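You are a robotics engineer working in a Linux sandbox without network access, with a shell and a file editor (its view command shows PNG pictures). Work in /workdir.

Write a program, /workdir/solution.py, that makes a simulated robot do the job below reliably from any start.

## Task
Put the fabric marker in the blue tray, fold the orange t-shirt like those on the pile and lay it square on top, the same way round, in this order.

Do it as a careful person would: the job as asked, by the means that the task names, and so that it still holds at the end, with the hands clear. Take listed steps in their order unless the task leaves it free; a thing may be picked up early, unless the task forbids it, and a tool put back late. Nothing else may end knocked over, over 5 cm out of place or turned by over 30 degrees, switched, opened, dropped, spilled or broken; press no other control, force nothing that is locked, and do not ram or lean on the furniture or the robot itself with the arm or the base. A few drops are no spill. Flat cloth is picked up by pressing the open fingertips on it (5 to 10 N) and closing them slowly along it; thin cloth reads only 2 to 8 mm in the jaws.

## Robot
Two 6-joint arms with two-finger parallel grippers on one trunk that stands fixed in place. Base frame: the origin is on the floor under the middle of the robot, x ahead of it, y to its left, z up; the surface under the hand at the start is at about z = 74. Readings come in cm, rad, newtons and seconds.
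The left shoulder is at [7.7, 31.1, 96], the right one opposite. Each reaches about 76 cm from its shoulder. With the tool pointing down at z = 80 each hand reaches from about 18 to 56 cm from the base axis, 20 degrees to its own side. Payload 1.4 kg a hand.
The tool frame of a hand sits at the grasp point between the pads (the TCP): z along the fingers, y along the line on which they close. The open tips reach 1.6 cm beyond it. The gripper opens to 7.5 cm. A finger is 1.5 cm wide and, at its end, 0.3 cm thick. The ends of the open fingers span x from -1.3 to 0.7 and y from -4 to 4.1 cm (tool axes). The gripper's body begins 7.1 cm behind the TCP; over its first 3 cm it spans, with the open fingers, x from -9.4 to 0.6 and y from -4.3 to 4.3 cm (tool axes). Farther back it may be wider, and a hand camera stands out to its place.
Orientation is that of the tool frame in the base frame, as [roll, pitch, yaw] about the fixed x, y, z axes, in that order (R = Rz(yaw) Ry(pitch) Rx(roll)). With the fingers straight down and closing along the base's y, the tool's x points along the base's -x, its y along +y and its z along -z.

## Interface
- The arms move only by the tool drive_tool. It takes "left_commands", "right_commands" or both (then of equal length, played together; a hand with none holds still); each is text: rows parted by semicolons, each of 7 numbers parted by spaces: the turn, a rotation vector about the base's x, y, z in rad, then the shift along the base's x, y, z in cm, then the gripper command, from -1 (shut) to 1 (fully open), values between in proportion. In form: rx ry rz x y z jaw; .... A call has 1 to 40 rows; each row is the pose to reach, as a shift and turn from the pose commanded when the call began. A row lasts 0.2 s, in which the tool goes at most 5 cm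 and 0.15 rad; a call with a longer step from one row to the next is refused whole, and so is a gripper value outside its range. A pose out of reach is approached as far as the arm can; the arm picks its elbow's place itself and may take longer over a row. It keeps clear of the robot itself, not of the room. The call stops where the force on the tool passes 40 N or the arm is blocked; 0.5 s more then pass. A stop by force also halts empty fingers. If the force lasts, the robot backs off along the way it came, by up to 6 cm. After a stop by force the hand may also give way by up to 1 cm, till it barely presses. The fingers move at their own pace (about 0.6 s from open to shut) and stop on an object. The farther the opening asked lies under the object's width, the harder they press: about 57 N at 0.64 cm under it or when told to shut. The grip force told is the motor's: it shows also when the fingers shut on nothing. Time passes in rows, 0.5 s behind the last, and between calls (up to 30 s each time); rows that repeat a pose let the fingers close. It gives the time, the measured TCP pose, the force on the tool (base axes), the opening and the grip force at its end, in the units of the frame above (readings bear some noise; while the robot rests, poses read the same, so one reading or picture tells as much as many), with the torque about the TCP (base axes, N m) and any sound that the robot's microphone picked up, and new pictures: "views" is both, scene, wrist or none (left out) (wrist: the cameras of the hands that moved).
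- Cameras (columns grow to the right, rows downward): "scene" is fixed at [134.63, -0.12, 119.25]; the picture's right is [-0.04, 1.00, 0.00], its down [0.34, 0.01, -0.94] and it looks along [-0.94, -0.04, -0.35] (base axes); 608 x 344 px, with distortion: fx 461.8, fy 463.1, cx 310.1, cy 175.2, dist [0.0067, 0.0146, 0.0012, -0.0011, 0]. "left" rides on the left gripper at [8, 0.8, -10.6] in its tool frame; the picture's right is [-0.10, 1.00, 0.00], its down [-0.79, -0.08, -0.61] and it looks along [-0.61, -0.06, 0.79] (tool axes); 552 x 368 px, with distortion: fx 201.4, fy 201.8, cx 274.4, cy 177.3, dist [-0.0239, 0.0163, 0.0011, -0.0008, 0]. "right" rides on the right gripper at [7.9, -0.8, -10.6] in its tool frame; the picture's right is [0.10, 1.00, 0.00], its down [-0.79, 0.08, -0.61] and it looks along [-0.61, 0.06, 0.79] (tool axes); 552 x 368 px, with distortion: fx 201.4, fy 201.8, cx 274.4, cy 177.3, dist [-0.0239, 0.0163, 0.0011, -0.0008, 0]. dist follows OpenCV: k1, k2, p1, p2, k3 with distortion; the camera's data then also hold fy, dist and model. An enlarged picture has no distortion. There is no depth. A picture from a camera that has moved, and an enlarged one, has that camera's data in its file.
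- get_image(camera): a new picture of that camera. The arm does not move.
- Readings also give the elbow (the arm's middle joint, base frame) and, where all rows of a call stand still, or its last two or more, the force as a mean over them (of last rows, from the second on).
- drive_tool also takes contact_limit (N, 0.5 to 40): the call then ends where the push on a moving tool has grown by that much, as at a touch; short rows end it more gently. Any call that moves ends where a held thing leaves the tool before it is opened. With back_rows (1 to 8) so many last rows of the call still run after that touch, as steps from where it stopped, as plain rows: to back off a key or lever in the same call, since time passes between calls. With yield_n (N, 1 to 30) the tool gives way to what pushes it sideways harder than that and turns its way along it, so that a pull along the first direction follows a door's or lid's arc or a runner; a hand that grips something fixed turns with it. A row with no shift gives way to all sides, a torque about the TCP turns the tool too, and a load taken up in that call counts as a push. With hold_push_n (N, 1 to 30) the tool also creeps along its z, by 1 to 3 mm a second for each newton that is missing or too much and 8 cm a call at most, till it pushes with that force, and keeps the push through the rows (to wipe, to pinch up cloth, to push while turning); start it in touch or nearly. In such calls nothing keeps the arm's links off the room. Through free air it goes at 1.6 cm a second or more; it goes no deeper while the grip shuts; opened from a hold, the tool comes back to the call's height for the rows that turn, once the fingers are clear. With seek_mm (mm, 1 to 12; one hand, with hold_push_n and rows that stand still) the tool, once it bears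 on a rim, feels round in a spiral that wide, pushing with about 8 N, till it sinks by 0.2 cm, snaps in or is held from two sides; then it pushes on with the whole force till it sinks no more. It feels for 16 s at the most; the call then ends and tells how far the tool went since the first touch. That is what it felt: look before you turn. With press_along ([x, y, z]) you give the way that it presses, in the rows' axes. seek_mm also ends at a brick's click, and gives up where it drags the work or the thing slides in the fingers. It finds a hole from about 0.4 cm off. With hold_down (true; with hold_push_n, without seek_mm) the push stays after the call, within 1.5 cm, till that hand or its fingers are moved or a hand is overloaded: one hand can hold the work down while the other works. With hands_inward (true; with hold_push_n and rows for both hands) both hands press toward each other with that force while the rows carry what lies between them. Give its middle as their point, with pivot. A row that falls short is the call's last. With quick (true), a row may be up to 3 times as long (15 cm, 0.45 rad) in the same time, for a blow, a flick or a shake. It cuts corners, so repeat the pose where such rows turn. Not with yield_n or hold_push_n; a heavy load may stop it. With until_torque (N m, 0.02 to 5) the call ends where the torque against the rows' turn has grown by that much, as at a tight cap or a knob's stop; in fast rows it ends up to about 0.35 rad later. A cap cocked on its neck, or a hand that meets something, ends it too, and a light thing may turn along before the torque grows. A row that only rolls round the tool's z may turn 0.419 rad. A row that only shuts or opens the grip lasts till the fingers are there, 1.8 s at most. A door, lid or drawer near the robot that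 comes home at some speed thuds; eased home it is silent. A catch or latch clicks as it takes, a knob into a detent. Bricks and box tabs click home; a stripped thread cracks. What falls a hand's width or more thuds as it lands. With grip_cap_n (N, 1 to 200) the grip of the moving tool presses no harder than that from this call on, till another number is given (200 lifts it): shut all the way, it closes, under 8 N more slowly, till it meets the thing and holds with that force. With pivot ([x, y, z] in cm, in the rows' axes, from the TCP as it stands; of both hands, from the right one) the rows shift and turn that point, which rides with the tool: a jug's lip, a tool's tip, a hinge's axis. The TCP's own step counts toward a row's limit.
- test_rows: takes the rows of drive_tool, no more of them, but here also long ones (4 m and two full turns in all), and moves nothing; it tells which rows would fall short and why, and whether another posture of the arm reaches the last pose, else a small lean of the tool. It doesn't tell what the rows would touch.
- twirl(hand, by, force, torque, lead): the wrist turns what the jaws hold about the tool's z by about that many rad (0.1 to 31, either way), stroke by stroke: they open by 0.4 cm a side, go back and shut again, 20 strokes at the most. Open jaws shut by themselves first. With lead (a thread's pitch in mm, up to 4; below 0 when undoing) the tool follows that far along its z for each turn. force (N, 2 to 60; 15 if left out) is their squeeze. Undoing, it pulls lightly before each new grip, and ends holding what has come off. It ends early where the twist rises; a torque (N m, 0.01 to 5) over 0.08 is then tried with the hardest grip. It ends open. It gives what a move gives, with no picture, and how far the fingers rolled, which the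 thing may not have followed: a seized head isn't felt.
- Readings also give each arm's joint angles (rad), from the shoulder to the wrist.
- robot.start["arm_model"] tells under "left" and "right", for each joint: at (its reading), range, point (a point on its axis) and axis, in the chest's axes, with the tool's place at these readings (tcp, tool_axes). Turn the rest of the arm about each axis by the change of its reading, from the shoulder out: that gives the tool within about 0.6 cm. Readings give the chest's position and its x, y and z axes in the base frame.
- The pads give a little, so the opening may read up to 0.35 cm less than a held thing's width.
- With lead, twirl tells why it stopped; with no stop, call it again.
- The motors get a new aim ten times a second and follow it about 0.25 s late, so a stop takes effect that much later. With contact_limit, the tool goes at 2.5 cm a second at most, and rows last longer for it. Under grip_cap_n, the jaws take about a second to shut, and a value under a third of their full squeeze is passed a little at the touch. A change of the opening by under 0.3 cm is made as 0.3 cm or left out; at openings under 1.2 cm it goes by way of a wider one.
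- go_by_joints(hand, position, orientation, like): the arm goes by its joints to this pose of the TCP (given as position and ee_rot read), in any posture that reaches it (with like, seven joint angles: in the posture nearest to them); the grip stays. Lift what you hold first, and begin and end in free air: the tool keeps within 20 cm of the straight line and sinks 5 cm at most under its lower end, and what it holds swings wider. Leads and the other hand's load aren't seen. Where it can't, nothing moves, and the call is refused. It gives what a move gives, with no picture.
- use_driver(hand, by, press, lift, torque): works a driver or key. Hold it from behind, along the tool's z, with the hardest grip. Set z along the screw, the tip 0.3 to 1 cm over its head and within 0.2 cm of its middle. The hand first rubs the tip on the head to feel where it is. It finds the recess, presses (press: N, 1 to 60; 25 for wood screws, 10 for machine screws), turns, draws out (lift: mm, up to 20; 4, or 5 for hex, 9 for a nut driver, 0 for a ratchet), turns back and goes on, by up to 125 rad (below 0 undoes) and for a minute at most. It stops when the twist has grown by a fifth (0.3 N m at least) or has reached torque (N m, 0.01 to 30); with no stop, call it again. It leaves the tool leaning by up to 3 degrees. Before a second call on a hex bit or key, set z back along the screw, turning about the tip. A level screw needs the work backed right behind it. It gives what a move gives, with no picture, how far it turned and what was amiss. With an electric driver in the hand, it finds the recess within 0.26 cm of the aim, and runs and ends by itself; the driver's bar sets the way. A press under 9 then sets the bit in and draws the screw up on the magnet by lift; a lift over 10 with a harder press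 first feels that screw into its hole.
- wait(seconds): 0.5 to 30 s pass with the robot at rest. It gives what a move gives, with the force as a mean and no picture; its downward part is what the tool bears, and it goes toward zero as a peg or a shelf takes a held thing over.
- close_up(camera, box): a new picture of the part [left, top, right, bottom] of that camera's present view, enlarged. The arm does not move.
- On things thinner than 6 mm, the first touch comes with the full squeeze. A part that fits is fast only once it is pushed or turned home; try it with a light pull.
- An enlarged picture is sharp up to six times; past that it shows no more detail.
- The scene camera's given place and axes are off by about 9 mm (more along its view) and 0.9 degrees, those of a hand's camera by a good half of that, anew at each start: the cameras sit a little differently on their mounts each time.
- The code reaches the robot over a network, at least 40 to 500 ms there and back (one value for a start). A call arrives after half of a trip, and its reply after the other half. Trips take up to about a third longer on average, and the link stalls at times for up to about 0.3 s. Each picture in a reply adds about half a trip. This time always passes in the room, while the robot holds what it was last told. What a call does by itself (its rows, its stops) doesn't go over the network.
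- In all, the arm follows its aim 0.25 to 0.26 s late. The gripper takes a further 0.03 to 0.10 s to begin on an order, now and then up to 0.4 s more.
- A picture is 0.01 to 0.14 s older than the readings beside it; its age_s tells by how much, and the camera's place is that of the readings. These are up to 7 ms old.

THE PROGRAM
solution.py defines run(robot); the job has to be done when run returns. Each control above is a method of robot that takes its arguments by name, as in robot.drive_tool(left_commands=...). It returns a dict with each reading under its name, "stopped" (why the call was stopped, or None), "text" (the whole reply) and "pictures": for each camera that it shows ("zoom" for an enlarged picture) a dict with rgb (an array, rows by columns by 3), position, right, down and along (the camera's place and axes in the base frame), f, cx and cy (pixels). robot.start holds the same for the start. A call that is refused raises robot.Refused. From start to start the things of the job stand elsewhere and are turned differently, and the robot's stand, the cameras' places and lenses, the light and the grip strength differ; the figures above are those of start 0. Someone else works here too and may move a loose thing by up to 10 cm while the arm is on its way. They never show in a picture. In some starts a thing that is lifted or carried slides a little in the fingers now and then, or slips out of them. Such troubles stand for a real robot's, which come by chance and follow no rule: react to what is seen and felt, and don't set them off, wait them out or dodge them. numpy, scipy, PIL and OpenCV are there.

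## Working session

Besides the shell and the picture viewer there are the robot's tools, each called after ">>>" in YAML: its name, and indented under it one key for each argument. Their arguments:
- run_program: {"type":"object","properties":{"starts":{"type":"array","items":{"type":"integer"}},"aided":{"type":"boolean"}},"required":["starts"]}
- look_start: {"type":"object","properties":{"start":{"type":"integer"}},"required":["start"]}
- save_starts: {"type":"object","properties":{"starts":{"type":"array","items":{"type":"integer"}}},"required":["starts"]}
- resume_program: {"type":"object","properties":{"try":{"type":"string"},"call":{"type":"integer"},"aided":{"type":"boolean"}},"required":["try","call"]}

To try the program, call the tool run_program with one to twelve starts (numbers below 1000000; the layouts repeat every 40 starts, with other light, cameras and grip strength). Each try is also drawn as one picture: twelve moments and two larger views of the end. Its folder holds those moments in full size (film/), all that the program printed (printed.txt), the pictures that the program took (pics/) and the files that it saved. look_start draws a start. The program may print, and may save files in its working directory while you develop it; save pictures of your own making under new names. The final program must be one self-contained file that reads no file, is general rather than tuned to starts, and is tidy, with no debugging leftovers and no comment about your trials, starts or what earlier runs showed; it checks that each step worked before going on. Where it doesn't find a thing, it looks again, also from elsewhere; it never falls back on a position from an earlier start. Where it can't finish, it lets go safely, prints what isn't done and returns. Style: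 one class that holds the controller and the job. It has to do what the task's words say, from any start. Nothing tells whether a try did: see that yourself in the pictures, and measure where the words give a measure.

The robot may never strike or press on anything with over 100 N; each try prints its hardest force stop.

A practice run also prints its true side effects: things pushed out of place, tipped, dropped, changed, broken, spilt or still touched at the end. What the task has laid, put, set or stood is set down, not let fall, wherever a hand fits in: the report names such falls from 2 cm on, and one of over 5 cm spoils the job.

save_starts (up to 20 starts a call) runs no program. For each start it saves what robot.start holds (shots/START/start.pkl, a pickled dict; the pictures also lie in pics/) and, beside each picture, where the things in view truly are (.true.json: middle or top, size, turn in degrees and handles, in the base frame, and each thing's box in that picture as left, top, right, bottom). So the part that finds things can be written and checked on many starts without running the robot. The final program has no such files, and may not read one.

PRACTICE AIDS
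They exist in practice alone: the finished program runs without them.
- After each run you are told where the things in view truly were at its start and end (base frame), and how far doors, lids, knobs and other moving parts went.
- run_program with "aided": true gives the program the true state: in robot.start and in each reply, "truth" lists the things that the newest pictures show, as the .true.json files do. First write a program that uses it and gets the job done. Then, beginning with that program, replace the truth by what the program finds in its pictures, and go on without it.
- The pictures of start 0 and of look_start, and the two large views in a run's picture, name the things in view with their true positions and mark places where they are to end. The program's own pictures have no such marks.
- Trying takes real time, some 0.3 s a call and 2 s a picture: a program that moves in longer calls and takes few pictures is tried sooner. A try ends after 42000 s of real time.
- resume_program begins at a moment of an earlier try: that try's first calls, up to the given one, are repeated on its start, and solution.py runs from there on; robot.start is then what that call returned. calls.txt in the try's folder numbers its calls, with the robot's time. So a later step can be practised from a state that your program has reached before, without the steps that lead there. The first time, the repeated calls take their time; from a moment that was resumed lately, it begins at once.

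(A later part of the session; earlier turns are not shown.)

```bash
cd /workdir && cat src/e_fold.py src/f_run.py dev/d_log.py dev/var.py dev/build.sh
```

```text
    # ---------------------------------------------------------------- the shirt

    FOLD_PLACE, FOLD_ANGLE = np.array([42.8, 4.0, TABLE]), 0.7
    P = dict(line=-0.8, taper=0.0, back=12.0, knee=20.0, bulge=1.5, ratio=1.15, w1=3.2, f1=7.5,
             inset=4.0, pl=0.7, pr=0.5, w2=5.6, f2=8.5, least=0.42, cross=-0.7, taut=0.3, start=1.0, top=0.3, end=0.6,
             bulge2=1.0, low=2.2, sag=0.0, rows2=15)

    def pinch(self, grips, width, push, least):
        """Press the open fingertips on the cloth at each hand's (point, axes) and close them along it,
        till each holds at least that thickness."""
        todo = list(grips)
        for _ in range(4):
            self.must_move(2.5, **{hand: [(grips[hand][0] + UP * 2.0, grips[hand][1], width)] for hand in todo})
            self.settle(*todo)
            rows = ([(height, width, 0.0) for height in (1.4, 1.0, 0.65, 0.3, 0.0)]
                    + [(0.0, width, push * part) for part in (0.15, 0.35, 0.65, 1.0, 1.0)]
                    + [(-0.06 * k, width * max(0, 1 - k / 5), push) for k in range(1, 7)])
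            if self.move(1.2, [row[2] for row in rows], **{
                    hand: [(grips[hand][0] + UP * height, None, opening) for height, opening, _ in rows] for hand in todo}):
                todo = [hand for hand in todo if self.opening(hand) < least]
            self.must_move(1.2, **{hand: [(grips[hand][0] + UP * 0.6, None, None)] for hand in grips})
            if not todo:
                return
            self.must_move(2.0, **{hand: [(None, None, width), (None, None, None), (grips[hand][0] + UP * 2.5, None, None)]
                                   for hand in todo})
            width, push = width + 0.7, push + 1
        raise Failed("the cloth could not be pinched")

    def carry(self, poses):
        """Take both hands through these pairs of poses and make sure that they still hold the cloth."""
        self.must_move(4.4, slack=3.0, **{hand: [(*pair[hand], 0.0) for pair in poses] for hand in HANDS})
        if min(self.opening(hand) for hand in HANDS) < 0.04:
            raise Failed("the shirt slipped out of a hand")

    def let_go(self, width, aside):
        self.must_move(3.0, **{hand: [(self.goal[hand][0] + offset, None, width)
                                      for offset in (UP * 0.2, UP * 0.5, UP * 3 + aside, UP * 9 + aside * 1.5)] for hand in HANDS})

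    def fold_sides(self):
        """Lift the shirt by its left fold line and lay it to and fro, so that both sides end under its front."""
        P = self.P
        pitches = {"left": 0.42, "right": -0.38}
        for _ in range(3):
            shirt = self.shirt
            along, across = unit(shirt["angle"]), unit(shirt["angle"] + pi / 2)
            half = self.pile["width"] / 2 + P["line"]
            shoulder = shirt["u"][abs(shirt["v"] - half) < 0.4].max()
            grips = {hand: (shirt["hem"] + along * u + across * half + UP * CLOTH / 2, tool(shirt["angle"], pitches[hand]))
                     for hand, u in (("left", shoulder - 2.0), ("right", 1.6))}
            self.must_move(left=[(grips["left"][0] + UP * 14, grips["left"][1], P["w1"]), (grips["left"][0] + UP * 9, None, None)],
                           right=[(grips["right"][0] + UP * 17 + along * 6 - across * 18, grips["right"][1], P["w1"]),
                                  (grips["right"][0] + UP * 8 + along * 3 - across * 11, None, None)])
            if self.still_there(shirt, [self.look(hand) for hand in HANDS], is_orange):
                break
            self.shirt = self.search("shirt", self.find_shirt, self.tour(self.look) + self.scene_views())
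        self.must_move(2.5, left=[(grips["left"][0] + UP * 5, None, None), (grips["left"][0] + UP * 2, None, None)],
                       right=[(grips["right"][0] + UP * 2.5 + along - across * 4, None, None), (grips["right"][0] + UP * 2, None, None)])
        self.pinch(grips, P["w1"], P["f1"], 0.08)
        spacing = np.linalg.norm(grips["left"][0] - grips["right"][0])
        lifted = {"left": (grips["left"][0] + UP * 4.6, grips["left"][1]),
                  "right": (grips["right"][0] + UP * 4.2 - across * 2.5, grips["right"][1])}
        self.carry([{hand: ((lifted[hand][0] + grips[hand][0]) / 2, lifted[hand][1]) for hand in HANDS}, lifted])

        def pair(middle, angle, raised=1.0, roll=0.0):
            return {hand: (middle + unit(angle) * SIDE[hand] * (spacing + 0.3 * raised) / 2,
                           turn(-unit(angle) * roll) @ tool(angle, pitches[hand] * (1 - raised) + (0.1 + 0.2 * SIDE[hand]) * raised))
                    for hand in HANDS}

        def over_place(sideways, height):
            return self.FOLD_PLACE + unit(self.FOLD_ANGLE + pi / 2) * sideways + UP * height

        hang = shirt["half_span"] + half + 1.1
        knee = np.array([-P["back"], P["knee"] + 2 * (half - 9.7)])
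        top = np.array([knee[0] + P["ratio"] * (hang - knee[1]), hang])
        end = np.array([half - 0.7, 1.3])
        begin, first_angle = sum(pose[0] for pose in lifted.values()) / 2, atan2(*(lifted["left"][0] - lifted["right"][0])[1::-1])
        self.carry([pair(begin + (over_place(*top) - begin) * t,
                         self.FOLD_ANGLE + (first_angle - self.FOLD_ANGLE) * max(0, 1 - t) ** 1.6, t) for t in eased(14)])
        self.carry([pair(over_place(*(top + (knee - top) * t)), self.FOLD_ANGLE) for t in eased(12)])
        self.carry([pair(over_place(*(knee + (end - knee) * t + P["bulge"] * 2.83 * t * (1 - t))), self.FOLD_ANGLE + P["taper"] * t, 1.0, 0.3 * t)
                    for t in eased(13)])
        self.let_go(2.5, unit(self.FOLD_ANGLE + pi / 2))

    def find_strip(self, views):
        """The shirt with its sides folded under: its hem's middle, its angle and its measures."""
        found = self.patches(views, around(self.FOLD_PLACE, 30), [TABLE + CLOTH], is_orange)
        if not found or len(found[0]) < 500 * CELLS ** 2:
            return None
        points = found[0]
        angle = self.mirror_axis(points, self.FOLD_ANGLE + np.arange(-0.3, 0.3, 0.005))[0]
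        middle, length, width = self.rectangle(points, angle)
        hem = middle - unit(angle) * length / 2
        u, v = (points - hem) @ unit(angle), (points - hem) @ unit(angle + pi / 2)
        collar = np.percentile(u, 99.8)
        likeness, offset = self.find_chest(views, hem + unit(angle) * (collar - 11) + UP * CLOTH, angle)
        return {"points": points, "hem": hem, "angle": angle, "u": u, "v": v, "length": collar, "width": width,
                "likeness": likeness, "off_middle": offset[1]}

    def look_at_strip(self):
        along, across = unit(self.FOLD_ANGLE), unit(self.FOLD_ANGLE + pi / 2)
        self.must_move(**{hand: [(self.FOLD_PLACE + across * 17 * SIDE[hand] - along * 2 + UP * 22,
                                  tool(self.FOLD_ANGLE - SIDE[hand] * 1.4, 0.15), OPEN)] for hand in HANDS})
        views = [self.look(hand) for hand in HANDS] + [self.scene_view(around(self.FOLD_PLACE, 25), (TABLE, TABLE + 2))]
        return self.search("shirt", self.find_strip, views)

    def fold_onto_pile(self, strip):
        """Lift the strip by its middle, so that it hangs doubled, and lay it on the pile from the far edge."""
        P = self.P
        pile, pitches = self.pile, {"left": P["pl"], "right": P["pr"]}
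        crease = strip["length"] / 2 + P["cross"]
        edges = strip["v"][abs(strip["u"] - crease) < 0.5]
        begin = strip["hem"] + unit(strip["angle"]) * crease + unit(strip["angle"] + pi / 2) * (edges.min() + edges.max()) / 2
        spacing = np.ptp(edges) - 2 * P["inset"]

        def pair(middle, angle, taut=P["taut"]):
            return {hand: (middle + unit(angle + pi / 2) * SIDE[hand] * (spacing + taut) / 2,
                           tool(angle - SIDE[hand] * pi / 2, pitches[hand])) for hand in HANDS}

        begin[2] = TABLE + 2 * CLOTH
        grips = pair(begin, strip["angle"], 0.0)
        self.must_move(**{hand: [(point + UP * 8 + unit(strip["angle"] + pi / 2) * SIDE[hand] * 2, axes, P["w2"])]
                          for hand, (point, axes) in grips.items()})
        self.pinch(grips, P["w2"], P["f2"], P["least"])
        hang = strip["length"] - crease + P["top"]
        lifted = begin + UP * (hang + 1.5)
        self.carry([pair(begin + (lifted - begin) * t, strip["angle"]) for t in eased(11)])
        toward = unit(pile["angle"])
        top = pile["middle"] + toward * (pile["length"] / 2 + 0.9 + P["start"]) + UP * (hang + 0.6)
        end = pile["middle"] - toward * (pile["length"] / 2 - P["end"]) + UP * P["low"]
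        self.carry([pair(np.r_[(lifted + (top - lifted) * t)[:2], lifted[2] + (top - lifted)[2] * min(1, 2 * t)],
                         strip["angle"] + wrap(pile["angle"] - strip["angle"]) * min(1, 1.3 * t)) for t in eased(17)])
        self.carry([pair(top + (end - top) * t + (UP - toward) * P["bulge2"] * 2.83 * t * (1 - t), pile["angle"])
                    for t in eased(P["rows2"])])
        self.let_go(2.2, toward * 0.4)

    def look_at_pile(self):
        """Take the left hand away and look at the pile from above and from both sides."""
        middle, angle = self.pile["middle"], self.pile["angle"]
        self.must_move(left=[((30, 0, 100), tool(-1.0, 0.3), OPEN), self.rest_pose("left")],
                       right=[(np.r_[middle[:2] + [-3, -6], 99], tool(1.2, 0.1), OPEN)])
        views = []
        for ahead, aside, height, yaw, pitch in ((0, 3, 103, 1.45, -0.22), (8, 0, 103, 0.0, -0.2), (0, -3, 103, -1.45, -0.22)):
            tip = np.r_[middle[:2], height] + unit(angle) * ahead + unit(angle + pi / 2) * aside
            self.must_move(right=[(tip, tool(angle + yaw, pitch), OPEN)])
            views.append(self.look("right"))
        self.must_move(right=[((27, -45, 103), tool(-0.3), OPEN)])
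        return views + [self.scene_view(around(middle, 16), (TABLE, middle[2] + 5))]

    # ---------------------------------------------------------------- the job

    def work(self):
        views = self.survey()
        self.shirt = self.search("shirt", self.find_shirt, views)
        self.pile = self.search("pile", self.find_pile, views)
        self.stow_marker(views)
        self.fold_sides()
        self.fold_onto_pile(self.look_at_strip())
        self.look_at_pile()


def run(robot):
    ShirtFolder(robot).work()


# ================= development wrapper =================
import pickle,time,traceback
np.set_printoptions(precision=2,suppress=True,linewidth=220)
class Dev(ShirtFolder):
    def say(s,*a): print(*a,file=s.out)
    def move(s,step,push,**paths):
        import sys
        f=sys._getframe(1); names=[]
        while f and len(names)<2:
            if f.f_code.co_name not in('must_move','move','carry') or 0: names.append(f.f_code.co_name+':%d'%f.f_lineno)
            f=f.f_back
        ok=super().move(step,push,**paths); r=s.last
        o='%s t=%.1f real=%.0f'%(names[0],r['t'],time.time()-s.t0)
        for h in paths:
            p,R=s.true_pose(h); g=s.goal[h]
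            o+=' | %s %s d%s a%.0f w%.2f Fz%.0f'%(h[0],p.round(1),(p-g[0]).round(1),np.degrees(np.linalg.norm(turn_vector(R@g[1].T))),s.opening(h),r[h+'_force'][2])
        if not ok: o+=' STOP '+str(r['stopped'])[:90]+str([k[:5]+str(v) for k,v in r.items() if 'reach' in k])
        for k in r:
            if 'sound' in k: o+=' [%s: %s]'%(k,r[k])
        s.say(' '.join(o.split())); return ok
    def carry(s,poses):
        try: super().carry(poses)
        finally:
            s.n+=1
            if s.n in SHOTS:
                c=(s.goal['left'][0]+s.goal['right'][0])/2
                s.scene_view(around(c,SHOTS[s.n]),(TABLE,c[2]+4))
    def note(s,name,x):
        s.say('  >',name,x if not isinstance(x,dict) else {k:(np.round(v,2).tolist()) for k,v in x.items() if np.size(v)<5}); return x
    def search(s,name,find,views): return s.note(name,super().search(name,find,views))
    def plan_hold(s,*a):
        h=super().plan_hold(*a); s.say('  > hold',a[0],h and np.round(h,2)); return h
    def look_at_strip(s):
        st=super().look_at_strip(); s.keep['strip']=st
        s.say('  > edges',[(u,round(float(st['v'][abs(st['u']-u)<.5].min()),1),round(float(st['v'][abs(st['u']-u)<.5].max()),1)) for u in (2,10,21,30,38) if (abs(st['u']-u)<.5).any()]); return st
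    def look_at_pile(s):
        v=super().look_at_pile(); s.keep['final']=v; return v
    def look(s,h):
        v=super().look(h); s.keep.setdefault('looks',[]).append(v); return v
    def scene_view(s,*a):
        v=super().scene_view(*a); s.keep.setdefault('zooms',[]).append(v); return v
    def survey(s):
        v=super().survey(); s.keep['survey']=v; return v
SHOTS={3:24,6:14,7:16,8:20}
def run(robot):
    j=Dev(robot); j.out=open('out.txt','w',buffering=1); j.t0=time.time(); j.n=0; j.keep={}
    k=which(robot); j.P=dict(j.P,**VAR.get(k,{})); j.say('layout',k,VAR.get(k))
    try: (WORK(j) if 'WORK' in globals() else j.work())
    except Exception: j.say(traceback.format_exc()[-900:])
    j.out.close()
    pickle.dump({a:b for a,b in j.__dict__.items() if a not in('robot','sift','out','last','map_views')},open('state.pkl','wb'))
VAR={}
#!/bin/bash
cd /workdir; (cat src/*.py dev/d_log.py; head -4 dev/keys.py; cat dev/var.py) > solution.py; python3 -c "import ast;ast.parse(open('solution.py').read())"
```

```bash
cd /workdir && cat src/b_see.py src/c_find.py
```

```text
    # ---------------------------------------------------------------- pictures

    @staticmethod
    def new_view(picture, camera):
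        u, _, vt = np.linalg.svd(np.array([picture["right"], picture["down"], picture["along"]], float).T)
        lens = np.array([[picture["f"], 0, picture["cx"]], [0, picture.get("fy", picture["f"]), picture["cy"]],
                         [0, 0, 1]], float)
        return {"camera": camera, "rgb": np.ascontiguousarray(picture["rgb"]), "lens": lens,
                "dist": np.array(picture.get("dist", [0] * 5), float),
                "place": np.array(picture["position"], float), "axes": u @ vt}

    @staticmethod
    def project(view, points):
        """Pixels of points; far outside the picture for those behind or beside the camera."""
        local = (points - view["place"]) @ view["axes"]
        depth = np.maximum(local[..., 2], 1e-3)
        x, y = np.clip(local[..., 0] / depth, -3, 3), np.clip(local[..., 1] / depth, -3, 3)
        k1, k2, p1, p2, k3 = view["dist"]
        r = x * x + y * y
        gain = 1 + r * (k1 + r * (k2 + r * k3))
        gain = np.where(r < 3.5, gain, 1)
        u = x * gain + 2 * p1 * x * y + p2 * (r + 2 * x * x)
        v = y * gain + 2 * p2 * x * y + p1 * (r + 2 * y * y)
        lens = view["lens"]
        return np.stack([np.where(local[..., 2] > 0, lens[0, 0] * u + lens[0, 2], -99), lens[1, 1] * v + lens[1, 2]], -1)

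    @staticmethod
    def rays(view, pixels):
        flat = cv2.undistortPoints(np.array(pixels, float).reshape(-1, 1, 2), view["lens"], view["dist"])
        return np.c_[flat.reshape(-1, 2), np.ones(len(flat))]

    @staticmethod
    def grid(box, height, scale):
        """Points of a level rectangle; rows run along x and columns along y."""
        x, y = np.meshgrid(np.arange(box[0], box[1], 1 / scale), np.arange(box[2], box[3], 1 / scale), indexing="ij")
        return np.stack([x, y, np.full_like(x, height)], -1)

    def sample(self, view, points):
        """The view's colours at a grid of points, and which of them it shows."""
        pixels = self.project(view, points).astype(np.float32)
        free = np.ones(view["rgb"].shape[:2], np.uint8)
        if view["camera"] in self.finger_mask:
            free[self.finger_mask[view["camera"]]] = 0
        free[[0, 1, -2, -1]] = free[:, [0, 1, -2, -1]] = 0
        return (cv2.remap(view["rgb"], pixels, None, cv2.INTER_LINEAR).astype(np.float32),
                cv2.remap(free, pixels, None, cv2.INTER_NEAREST) > 0)

    def find_specks(self, view):
        """Note the marks of the bare table top, described as seen from straight above."""
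        scale = 7.0
        colours, shown = self.sample(view, self.grid(BENCH, TABLE, scale))
        grey = cv2.cvtColor(colours, cv2.COLOR_RGB2GRAY)
        level = np.log(grey + 8)
        detail = np.clip(128 + 250 * (level - cv2.blur(cv2.blur(level, (29, 29)), (29, 29))), 0, 255).astype(np.uint8)
        smooth = cv2.blur(colours, (5, 5))
        bare = shown & (grey > 40) & (smooth.max(axis=2) < 1.7 * smooth.min(axis=2))
        if bare.sum() > 300 * scale ** 2 or view["camera"] not in self.table_colour:
            self.table_colour[view["camera"]] = np.median(colours[bare], axis=0)
        points = self.sift.detect(detail, cv2.erode(bare.astype(np.uint8), np.ones((7, 7))))
        points = list({(round(p.pt[0]), round(p.pt[1]), round(p.size)): p for p in points if p.size > 2.6}.values())
        for point in points:
            point.angle = 0
        view["specks"] = None
        if len(points) >= 12:
            points, marks = self.sift.compute(detail, points)
            xy = np.array([p.pt[::-1] for p in points]) / scale + [BENCH[0], BENCH[2]]
            view["specks"] = {"xy": xy, "marks": marks / (np.linalg.norm(marks, axis=1, keepdims=True) + 1e-6),
                              "rays": self.rays(view, self.project(view, np.c_[xy, np.full(len(xy), TABLE)]))}

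    @staticmethod
    def common_specks(a, b, within):
        """Indices of the specks that two views share."""
        a, b = a["specks"], b["specks"]
        if a is None or b is None:
            return [], []
        unlike = 2 - 2 * a["marks"] @ b["marks"].T
        for axis in (0, 1):
            unlike[abs(a["xy"][:, None, axis] - b["xy"][:, axis]) > within] = 4
        best, each = unlike.argmin(axis=1), np.arange(len(unlike))
        first, second = np.partition(unlike, 1, axis=1)[:, :2].T
        sure = (unlike.argmin(axis=0)[best] == each) & (first < 0.7 * second) & (first < 0.35)
        i, j = each[sure], best[sure]
        if len(i) < 10:
            return [], []
        fits = cv2.findHomography(a["xy"][i], b["xy"][j], cv2.RANSAC, 0.3)[1]
        if fits is None or fits.sum() < 10:
            return [], []
        return i[fits[:, 0] > 0], j[fits[:, 0] > 0]

    @staticmethod
    def on_table(place, directions):
        return place + directions * ((TABLE - place[..., 2]) / directions[..., 2])[..., None]

    @staticmethod
    def fit(misses, count, rounds):
        """Robust least squares on pixel misses, for unknowns with a prior spread of one.
        Gives the unknowns, what the pixels alone know of them, and the misses' sizes."""
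        x = np.zeros(count)
        for _ in range(rounds):
            miss = misses(x)
            size = np.linalg.norm(miss, axis=1)
            weight = 0.7 / np.sqrt(1 + (size / max(1.5 * np.median(size), 0.5)) ** 2)[:, None]
            slope = np.stack([((misses(x + step) - miss) * weight).ravel() for step in np.eye(count) * 1e-3], 1) / 1e-3
            known = slope.T @ slope
            x = x - np.linalg.solve(known + np.eye(count), slope.T @ (miss * weight).ravel() + x)
        return x, known, np.linalg.norm(misses(x), axis=1)

    # ---------------------------------------------------------------- calibration

    POSE_NOISE = np.array([0.13] * 3 + [0.005] * 3)

    def hand_view(self, hand):
        view = self.new_view(self.robot.get_image(camera=hand)["pictures"][hand], hand)
        tcp, axes = self.reading(hand)
        view.update(tcp=tcp, tool=axes, terms=self.error_terms(hand, self.read_joints(hand)),
                    mount=(axes.T @ (view["place"] - tcp), axes.T @ view["axes"]))
        return view

    def camera_pose(self, view, error):
        """Where a hand's camera is when the TCP is off its reading by this shift and turn."""
        axes = turn(error[3:]) @ view["tool"]
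        return (view["tcp"] + error[:3] + axes @ (view["mount"][0] + self.mount_shift[view["camera"]]),
                axes @ view["mount"][1])

    def scene_view(self, box=BENCH, heights=(TABLE, TABLE + 8)):
        """An enlarged scene picture of a part of the bench."""
        whole = self.new_view(self.robot.start["pictures"]["scene"], "scene")
        if self.scene_pose:
            whole["place"], whole["axes"] = self.scene_pose
        corners = self.project(whole, np.array([[x, y, z] for x in box[:2] for y in box[2:] for z in heights], float))
        size = whole["rgb"].shape[1::-1]
        low, high = np.clip(corners.min(axis=0), 0, np.subtract(size, 20)), np.clip(corners.max(axis=0), 20, size)
        reply = self.robot.close_up(camera="scene", box=[int(v) for v in (*low, *high)])
        view = self.new_view(reply["pictures"]["zoom"], "scene")
        view["place"], view["axes"] = whole["place"], whole["axes"]
        return view

    def find_fingers(self, hand, views):
        """Mask the open fingers in a hand's camera, and place the camera by their tips."""
        view = views[0]
        light = np.max([cv2.GaussianBlur(v["rgb"].max(axis=2).astype(np.float32), (0, 0), 0.7)
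                        / np.percentile(v["rgb"].max(axis=2), 75) for v in views], axis=0)
        dark = cv2.morphologyEx((light < 0.62).astype(np.uint8), cv2.MORPH_OPEN, np.ones((2, 2)))
        tips = np.array([[0.3, -3.9, TCP_TO_TIP], [0.3, 3.9, TCP_TO_TIP]])
        expected = self.project(view, view["tcp"] + tips @ view["tool"].T)
        middle, level = expected.mean(axis=0).astype(int)
        dark[:level - 50] = 0
        dark[level + 125:, middle - 110:middle + 110] = 1
        parts = cv2.connectedComponents(dark)[1]
        gripper = np.logical_or.accumulate(parts == parts[-1, middle], axis=0)
        self.finger_mask[hand] = cv2.dilate(gripper.astype(np.uint8), np.ones((9, 9))) > 0
        tops, seen = (~gripper).sum(axis=0), []
        for u in expected[:, 0].astype(int):
            columns = np.arange(u - 40, u + 41)
            seen.append([columns[tops[columns] <= tops[columns].min() + 2].mean(), tops[columns].min()])
        offsets = seen - expected
        if abs(offsets).max() < 38 and abs(offsets[0] - offsets[1]).max() < 20:
            rays = self.rays(view, seen)

            def misses(x):
                local = (tips - view["mount"][0] - 0.5 * x) @ view["mount"][1]
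                return (local[:, :2] / local[:, 2:] - rays[:, :2]) * view["lens"][0, 0]
            self.mount_shift[hand] = 0.5 * self.fit(misses, 3, 3)[0]

    def make_map(self, views):
        """Adjust all cameras and both arms' errors until the views agree on the table's specks."""
        for view in views:
            self.find_specks(view)
        links = []
        for a in range(len(views)):
            for b in range(a):
                shared = list(zip(*self.common_specks(views[a], views[b], 9.0)))
                links += [(a, b, views[a]["specks"]["rays"][i], views[b]["specks"]["rays"][j])
                          for i, j in shared[::len(shared) // 40 + 1]]
        if len(links) < 100:
            return False
        first, second, first_rays, second_rays = (np.array(column) for column in zip(*links))
        source, target = np.r_[first, second], np.r_[second, first]
        source_rays, target_rays = np.r_[first_rays, second_rays], np.r_[second_rays, first_rays]
        focal = np.array([min(view["lens"][0, 0], 700) for view in views])
        reach = [np.linalg.norm(self.on_table(views[k]["place"], views[k]["axes"] @ ray) - views[k]["place"]) ** 2
                 / (views[k]["place"][2] - TABLE) / focal[k] for k, ray in zip(source, source_rays)]
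        sharper = np.array(reach) <= np.roll(reach, len(links))
        source, target, source_rays, target_rays = (a[sharper] for a in (source, target, source_rays, target_rays))

        def arm_part(x, hand):
            return x[6:36].reshape(2, 15)[HANDS.index(hand)]

        def tool_error(x, k):
            return views[k]["terms"] @ arm_part(x, views[k]["camera"]) + x[36 + 6 * k:42 + 6 * k] * self.POSE_NOISE

        def poses(x):
            return [self.camera_pose(view, tool_error(x, k)) if view["camera"] in HANDS else
                    (view["place"] + 0.8 * x[:3], turn(0.01 * x[3:6]) @ view["axes"]) for k, view in enumerate(views)]

        def misses(x):
            places, axes = (np.array(column) for column in zip(*poses(x)))
            points = self.on_table(places[source], np.einsum("nij,nj->ni", axes[source], source_rays))
            local = np.einsum("nij,ni->nj", axes[target], points - places[target])
            return (local[:, :2] / local[:, 2:] - target_rays[:, :2]) * focal[target, None]

        x, _, sizes = self.fit(misses, 36 + 6 * sum(view["camera"] in HANDS for view in views), 7)
        if np.median(sizes) > 1.2:
            return False
        for k, (view, pose) in enumerate(zip(views, poses(x))):
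            view["place"], view["axes"] = pose
            if view["camera"] not in HANDS:
                self.scene_pose = pose
            if ((source == k) | (target == k))[sizes < 1.5].sum() >= 25:
                self.map_views.append(view)
                if view["camera"] in HANDS:
                    self.note_sighting(view, tool_error(x, k), np.zeros((6, 6)))
        for hand in HANDS:
            self.goal[hand] = (*self.true_pose(hand), self.goal[hand][2])
        return True

    def note_sighting(self, view, error, doubt):
        """Refit an arm's errors with one more measurement of them."""
        hand = view["camera"]
        weight = np.linalg.inv(doubt + np.diag(self.POSE_NOISE ** 2))
        self.sightings[hand].append((view["terms"].T @ weight @ view["terms"], view["terms"].T @ weight @ error))
        known, pull = (sum(column) for column in zip(*self.sightings[hand]))
        self.arm_error[hand] = np.linalg.solve(known + np.eye(15), pull)

    def look(self, hand):
        """A picture from a hand, placed on the map; it also tells the arm's error there."""
        view = self.hand_view(hand)
        expected = view["terms"] @ self.arm_error[hand]
        view["place"], view["axes"] = self.camera_pose(view, expected)
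        self.find_specks(view)
        points, rays = [], []
        for other in self.map_views:
            i, j = self.common_specks(view, other, 3.0)
            if len(i):
                points += list(self.on_table(other["place"], other["specks"]["rays"][j] @ other["axes"].T))
                rays += list(view["specks"]["rays"][i])
        if len(points) >= 20:
            points, rays, spread = np.array(points), np.array(rays), np.array([0.5] * 3 + [0.02] * 3)

            def misses(x):
                place, axes = self.camera_pose(view, expected + x * spread)
                local = (points - place) @ axes
                return (local[:, :2] / local[:, 2:] - rays[:, :2]) * view["lens"][0, 0] * 0.5
            x, known, sizes = self.fit(misses, 6, 4)
            if np.median(sizes) < 1.0 and abs(x).max() < 4:
                view["place"], view["axes"] = self.camera_pose(view, expected + x * spread)
                self.note_sighting(view, expected + x * spread,
                                   np.linalg.inv(known + 0.01 * np.eye(6)) * np.outer(spread, spread))
        return view

    SURVEY = {"left": [(33, 38, 98, 0.0, 0.15), (46, 32, 96, -1.3, 0.0), (43, 14, 96, -1.1, 0.05), (31, 14, 95, 0.6, -0.1)],
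              "right": [(31, -27, 100, 1.4, -0.15), (49, -34, 96, 0.0, 0.2), (42, -16, 96, 1.3, 0.05), (30, -20, 95, -0.3, -0.1)]}

    def rest_pose(self, hand):
        return np.array([27.0, 45.0 * SIDE[hand], 99.0]), tool(0.3 * SIDE[hand]), OPEN

    def rest(self, *hands):
        self.must_move(**{hand: [self.rest_pose(hand)] for hand in hands})

    def tour(self, take_view, shift=(0, 0, 0)):
        """Pictures of the whole bench from both hands, which end at rest."""
        views = []
        for stops in zip(*self.SURVEY.values()):
            self.must_move(**{hand: [(np.add(stop[:3], shift), tool(*stop[3:]), OPEN)] for hand, stop in zip(HANDS, stops)})
            views += [take_view(hand) for hand in HANDS]
        self.rest(*HANDS)
        return views + [take_view(hand) for hand in HANDS]

    def scene_views(self):
        middle = (BENCH[2] + BENCH[3]) / 2
        return [self.scene_view((*BENCH[:2], *span)) for span in ((BENCH[2], middle + 8), (middle - 8, BENCH[3]))]

    def survey(self):
        """Look over the bench with all cameras and calibrate them and the arms on it."""
        for shift in ((0, 0, 0), (3, 0, -2), (-2, 0, 2)):
            views = self.tour(self.hand_view, shift)
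            for hand in HANDS:
                self.find_fingers(hand, [view for view in views if view["camera"] == hand])
            views += self.scene_views()
            if self.make_map(views):
                return views
        raise Failed("the pictures of the table do not agree")

    # ---------------------------------------------------------------- finding things

    def tints(self, view, points):
        """Colours as parts of the bare table's, and which of the points the view shows."""
        colours, shown = self.sample(view, points)
        return (colours + 1) / self.table_colour[view["camera"]], shown

    def blend(self, views, points):
        """The views' tints at a grid of points, each weighed by how sharply it shows them."""
        total, weights = 0, 1e-12
        for view in views:
            tints, shown = self.tints(view, points)
            rays = view["place"] - points
            weight = shown * (min(view["lens"][0, 0], 700) * rays[..., 2] ** 2 / (rays ** 2).sum(axis=2) ** 1.5) ** 3
            total, weights = total + tints * weight[..., None], weights + weight
        return (total / weights[..., None]).astype(np.float32), weights > 1e-9

    @staticmethod
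    def hull(mask):
        """The convex hull of a mask's largest cluster."""
        mask = ndimage.binary_opening(mask, np.ones((2, 2)))
        labels, count = ndimage.label(ndimage.binary_dilation(mask, np.ones((9, 9))))
        filled = np.zeros(mask.shape, np.uint8)
        if count:
            cells = np.argwhere(mask & (labels == np.bincount(labels[mask]).argmax()))
            cv2.fillConvexPoly(filled, cv2.convexHull(cells[:, ::-1].astype(np.int32)), 1)
        return filled > 0

    def patches(self, views, box, heights, has_colour, share=0.6, convex=False):
        """The patches that have a colour at all these heights in that share of the views,
        each as its points, the largest first."""
        mask = True
        for height in heights:
            points = self.grid(box, height, CELLS)
            hits = count = 0
            for view in views:
                tints, shown = self.tints(view, points)
                coloured = self.hull(shown & has_colour(tints)) if convex else has_colour(tints)
                hits, count = hits + (shown & coloured), count + (shown & (coloured | (tints.max(axis=2) > 0.35)))
            mask = mask & (hits > share * count)
        mask = ndimage.binary_opening(ndimage.binary_fill_holes(mask), np.ones((5, 5)))
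        labels, count = ndimage.label(mask)
        return sorted((points[labels == k + 1] for k in range(count)), key=len, reverse=True)

    @staticmethod
    def rectangle(points, angle):
        """Middle, length and width of a patch that lies along this angle."""
        axes = np.array([unit(angle), unit(angle + pi / 2), UP])
        local = points @ axes.T
        spans = []
        for along, across in ((0, 1), (1, 0)):
            lanes = np.round(local[:, across]).astype(int)
            lanes -= lanes.min()
            index = np.unique(lanes)
            spans.append([np.percentile(ndimage.minimum(local[:, along], lanes, index), 30),
                          np.percentile(ndimage.maximum(local[:, along], lanes, index), 70)])
        return np.r_[np.mean(spans, axis=1), local[0, 2]] @ axes, *(np.ptp(spans, axis=1) + 1 / CELLS)

    @staticmethod
    def mirror_axis(points, angles):
        """Of these angles, the one about which a patch is most alike on both sides, and how alike."""
        xy = (points[:, :2] - points[:, :2].mean(axis=0)) * CELLS
        half = int(np.ceil(np.linalg.norm(xy, axis=1).max())) + 3
        origin = xy[0] - np.round(xy[0]) - half
        mask = np.zeros((2 * half + 1,) * 2, np.float32)
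        mask[tuple(np.round(xy - origin).astype(int).T)] = 1
        likeness = []
        for angle in angles:
            across = unit(angle + pi / 2)[:2]
            mirrored = xy[::3] - 2 * np.outer(xy[::3] @ across, across)
            likeness.append(ndimage.map_coordinates(mask, (mirrored - origin).T, order=1).mean())
        return angles[np.argmax(likeness)], max(likeness)

    @staticmethod
    def long_axis(points):
        _, size, degrees = cv2.minAreaRect(points[:, :2].astype(np.float32))
        return np.radians(degrees) + (size[0] < size[1]) * pi / 2

    def find_shirt(self, views):
        """The flat shirt: the middle of its hem, its angle toward the collar, and its measures."""
        found = self.patches(views, BENCH, [TABLE + CLOTH / 2], is_orange)
        if not found or len(found[0]) < 800 * CELLS ** 2:
            return None
        points = found[0]
        angle = self.mirror_axis(points, np.arange(0, pi, 0.04))[0]
        angle, likeness = self.mirror_axis(points, angle + np.arange(-0.04, 0.04, 0.003))
        middle = points.mean(axis=0)
        u, v = (points - middle) @ unit(angle), (points - middle) @ unit(angle + pi / 2)
        if u[abs(v) > 0.9 * abs(v).max()].mean() < 0:
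            angle, u, v = angle + pi, -u, -v
        hem = np.median([u[abs(v - lane) < 0.5].min() for lane in range(-10, 11, 2)])
        if likeness < 0.95:
            return None
        collar = np.percentile(u, 99.9)
        return {"points": points, "hem": middle + unit(angle) * hem, "angle": wrap(angle), "u": u - hem, "v": v,
                "length": collar - hem, "half_span": np.ptp(v) / 2,
                "chest": self.texture(views, middle + unit(angle) * (collar - 11), angle, (9, 6))[0]}

    def texture(self, views, middle, angle, half_size):
        """The fine pattern of a level rectangle."""
        local = self.grid((-half_size[0], half_size[0], -half_size[1], half_size[1]), 0.0, CELLS)
        tints, shown = self.blend(views, middle + local @ turn(UP * angle).T)
        level = np.log(np.where(shown, tints[..., 0], np.median(tints[..., 0][shown]) if shown.any() else 1))
        return cv2.GaussianBlur(level, (0, 0), 1) - cv2.GaussianBlur(level, (0, 0), 5), shown

    def height_of(self, views, middle, angle, half_size, heights):
        """The height at which the views agree best on the pattern of a level rectangle."""
        scores = []
        for height in heights:
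            seen = [self.texture([view], np.r_[middle[:2], height], angle, half_size) for view in views]
            seen = [pattern * shown / (np.linalg.norm(pattern * shown) + 1e-6) for pattern, shown in seen if shown.mean() > 0.4]
            scores.append(((sum(seen) ** 2).sum() - len(seen)) / len(seen) / (len(seen) - 1) if len(seen) > 1 else 0)
        return heights[np.argmax(scores)], max(scores)

    def find_chest(self, views, middle, angle):
        """How well the shirt's collar and print show on a level rectangle, and where from its middle."""
        match = cv2.matchTemplate(self.texture(views, middle, angle, (14, 11))[0], self.shirt["chest"], cv2.TM_CCOEFF_NORMED)
        return match.max(), np.array(np.unravel_index(match.argmax(), match.shape)) / CELLS - 5

    def find_pile(self, views):
        """The pile's top: its middle, its angle toward the collar, its length and its width."""
        found = [points for points in self.patches(views, BENCH, [TABLE + 1.5], is_orange, 0.75)
                 if 200 < len(points) / CELLS ** 2 < 750]
        if not found:
            return None
        middle, angle = found[0].mean(axis=0), self.long_axis(found[0])
        top, agreement = self.height_of(views, middle, angle, (8, 7), TABLE + np.arange(1.5, 16, 0.5))
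        top = self.height_of(views, middle, angle, (8, 7), top + np.arange(-0.4, 0.5, 0.1))[0]
        found = self.patches(views, around(middle, 18), [top - 0.8], is_orange, 0.85)
        if agreement < 0.15 or not found:
            return None
        points, angle = found[0], self.long_axis(found[0])
        middle = np.r_[points.mean(axis=0)[:2], top]
        angles = angle + np.arange(4) * pi / 2
        angle = angles[np.argmax([self.find_chest(views, middle, a)[0] for a in angles])]
        angle = self.mirror_axis(points, angle + np.arange(-0.12, 0.12, 0.005))[0]
        middle, length, width = self.rectangle(points, angle)
        return {"points": points, "middle": np.r_[middle[:2], top], "angle": wrap(angle), "length": length, "width": width}

    def find_tray(self, views):
        box = (BENCH[0], BENCH[1] + 4, BENCH[2] - 6, BENCH[3])
        found = self.patches(views, box, [TABLE, TABLE + TRAY_RIM], is_blue, convex=True)
        if not found or len(found[0]) < 90 * CELLS ** 2:
            return None
        angle = self.long_axis(found[0])
        middle, length, width = self.rectangle(found[0], angle)
        return {"points": found[0], "middle": np.r_[middle[:2], TABLE + TRAY_FLOOR], "angle": angle,
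                "length": length, "width": width}

    def find_marker(self, views, box=BENCH, floor=TABLE):
        """The marker, known by a black cap with a light barrel behind it."""
        scale = 6.0
        points = self.grid(box, floor + MARKER_WIDTH / 2, scale)
        tints, shown = self.blend(views, points)
        tints = cv2.blur(tints, (3, 3))
        grey = shown & (tints.max(axis=2) < 1.7 * tints.min(axis=2))
        caps = []
        for limit in (0.35, 0.48, 0.62):
            labels, count = ndimage.label(ndimage.binary_opening(grey & (tints.max(axis=2) < limit), np.ones((5, 5))))
            caps += [points[labels == k + 1].mean(axis=0) for k in range(count) if 5 < (labels == k + 1).sum() / scale ** 2 < 24]
        level = np.where(shown, np.log(tints.min(axis=2) + 0.1), np.nan)
        angles, sideways = (a.ravel() for a in np.meshgrid(np.arange(0, 2 * pi, 0.03), np.arange(-0.4, 0.5, 0.2)))
        ahead, beside = np.c_[np.cos(angles), np.sin(angles)], np.c_[-np.sin(angles), np.cos(angles)]
        best = None
        for cap in caps:
            def strip(begin, end, offset):
                xy = (cap[:2] + ahead * np.linspace(begin, end, 12)[:, None, None] + beside * (sideways + offset)[:, None])
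                values = ndimage.map_coordinates(level, np.moveaxis(xy - [box[0], box[2]], 2, 0) * scale, order=1, cval=np.nan)
                known = np.isfinite(values)
                return np.where(known.sum(axis=0) >= 6, np.nansum(values, axis=0) / np.maximum(known.sum(axis=0), 1), np.nan)
            end = MARKER_LENGTH - MARKER_CAP / 2 - 0.6
            barrel = sum(strip(MARKER_CAP / 2 + 0.6, end, offset) for offset in (-0.45, 0, 0.45)) / 3
            flanks = sum(strip(MARKER_CAP / 2 + 0.6, end, offset) for offset in (-1.15, 1.15)) / 2
            dark = sum(strip(-1.9, 1.9, offset) for offset in (-0.4, 0.4)) / 2
            scores = np.nan_to_num(np.minimum(barrel - flanks, 0.5) + 0.3 * (barrel - dark), nan=-1)
            i = scores.argmax()
            if barrel[i] - flanks[i] > 0.07 and barrel[i] - dark[i] > 0.5 and (best is None or scores[i] > best["score"]):
                middle = cap[:2] + ahead[i] * (MARKER_LENGTH / 2 - 2) + beside[i] * sideways[i]
                best = {"middle": np.r_[middle, floor], "angle": angles[i], "score": scores[i]}
        return best

    def search(self, name, find, views):
        """Find a thing in these views or, failing that, in new ones from all over the bench."""
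        found = find(views)
        for shift in ((0, 0, 0), (4, 0, 3)):
            if found is None:
                found = find(self.tour(self.look, shift) + self.scene_views())
        if found is None:
            raise Failed(f"the {name} was not found")
        return found

    def still_there(self, thing, views, has_colour):
        """Whether new views show a thing's colour where it was found."""
        points = thing["points"][None, ::len(thing["points"]) // 4000 + 1]
        tints, shown = self.blend(views, points)
        return (has_colour(tints) | (tints.max(axis=2) < 0.5))[shown].sum() > 0.96 * shown.sum()
```

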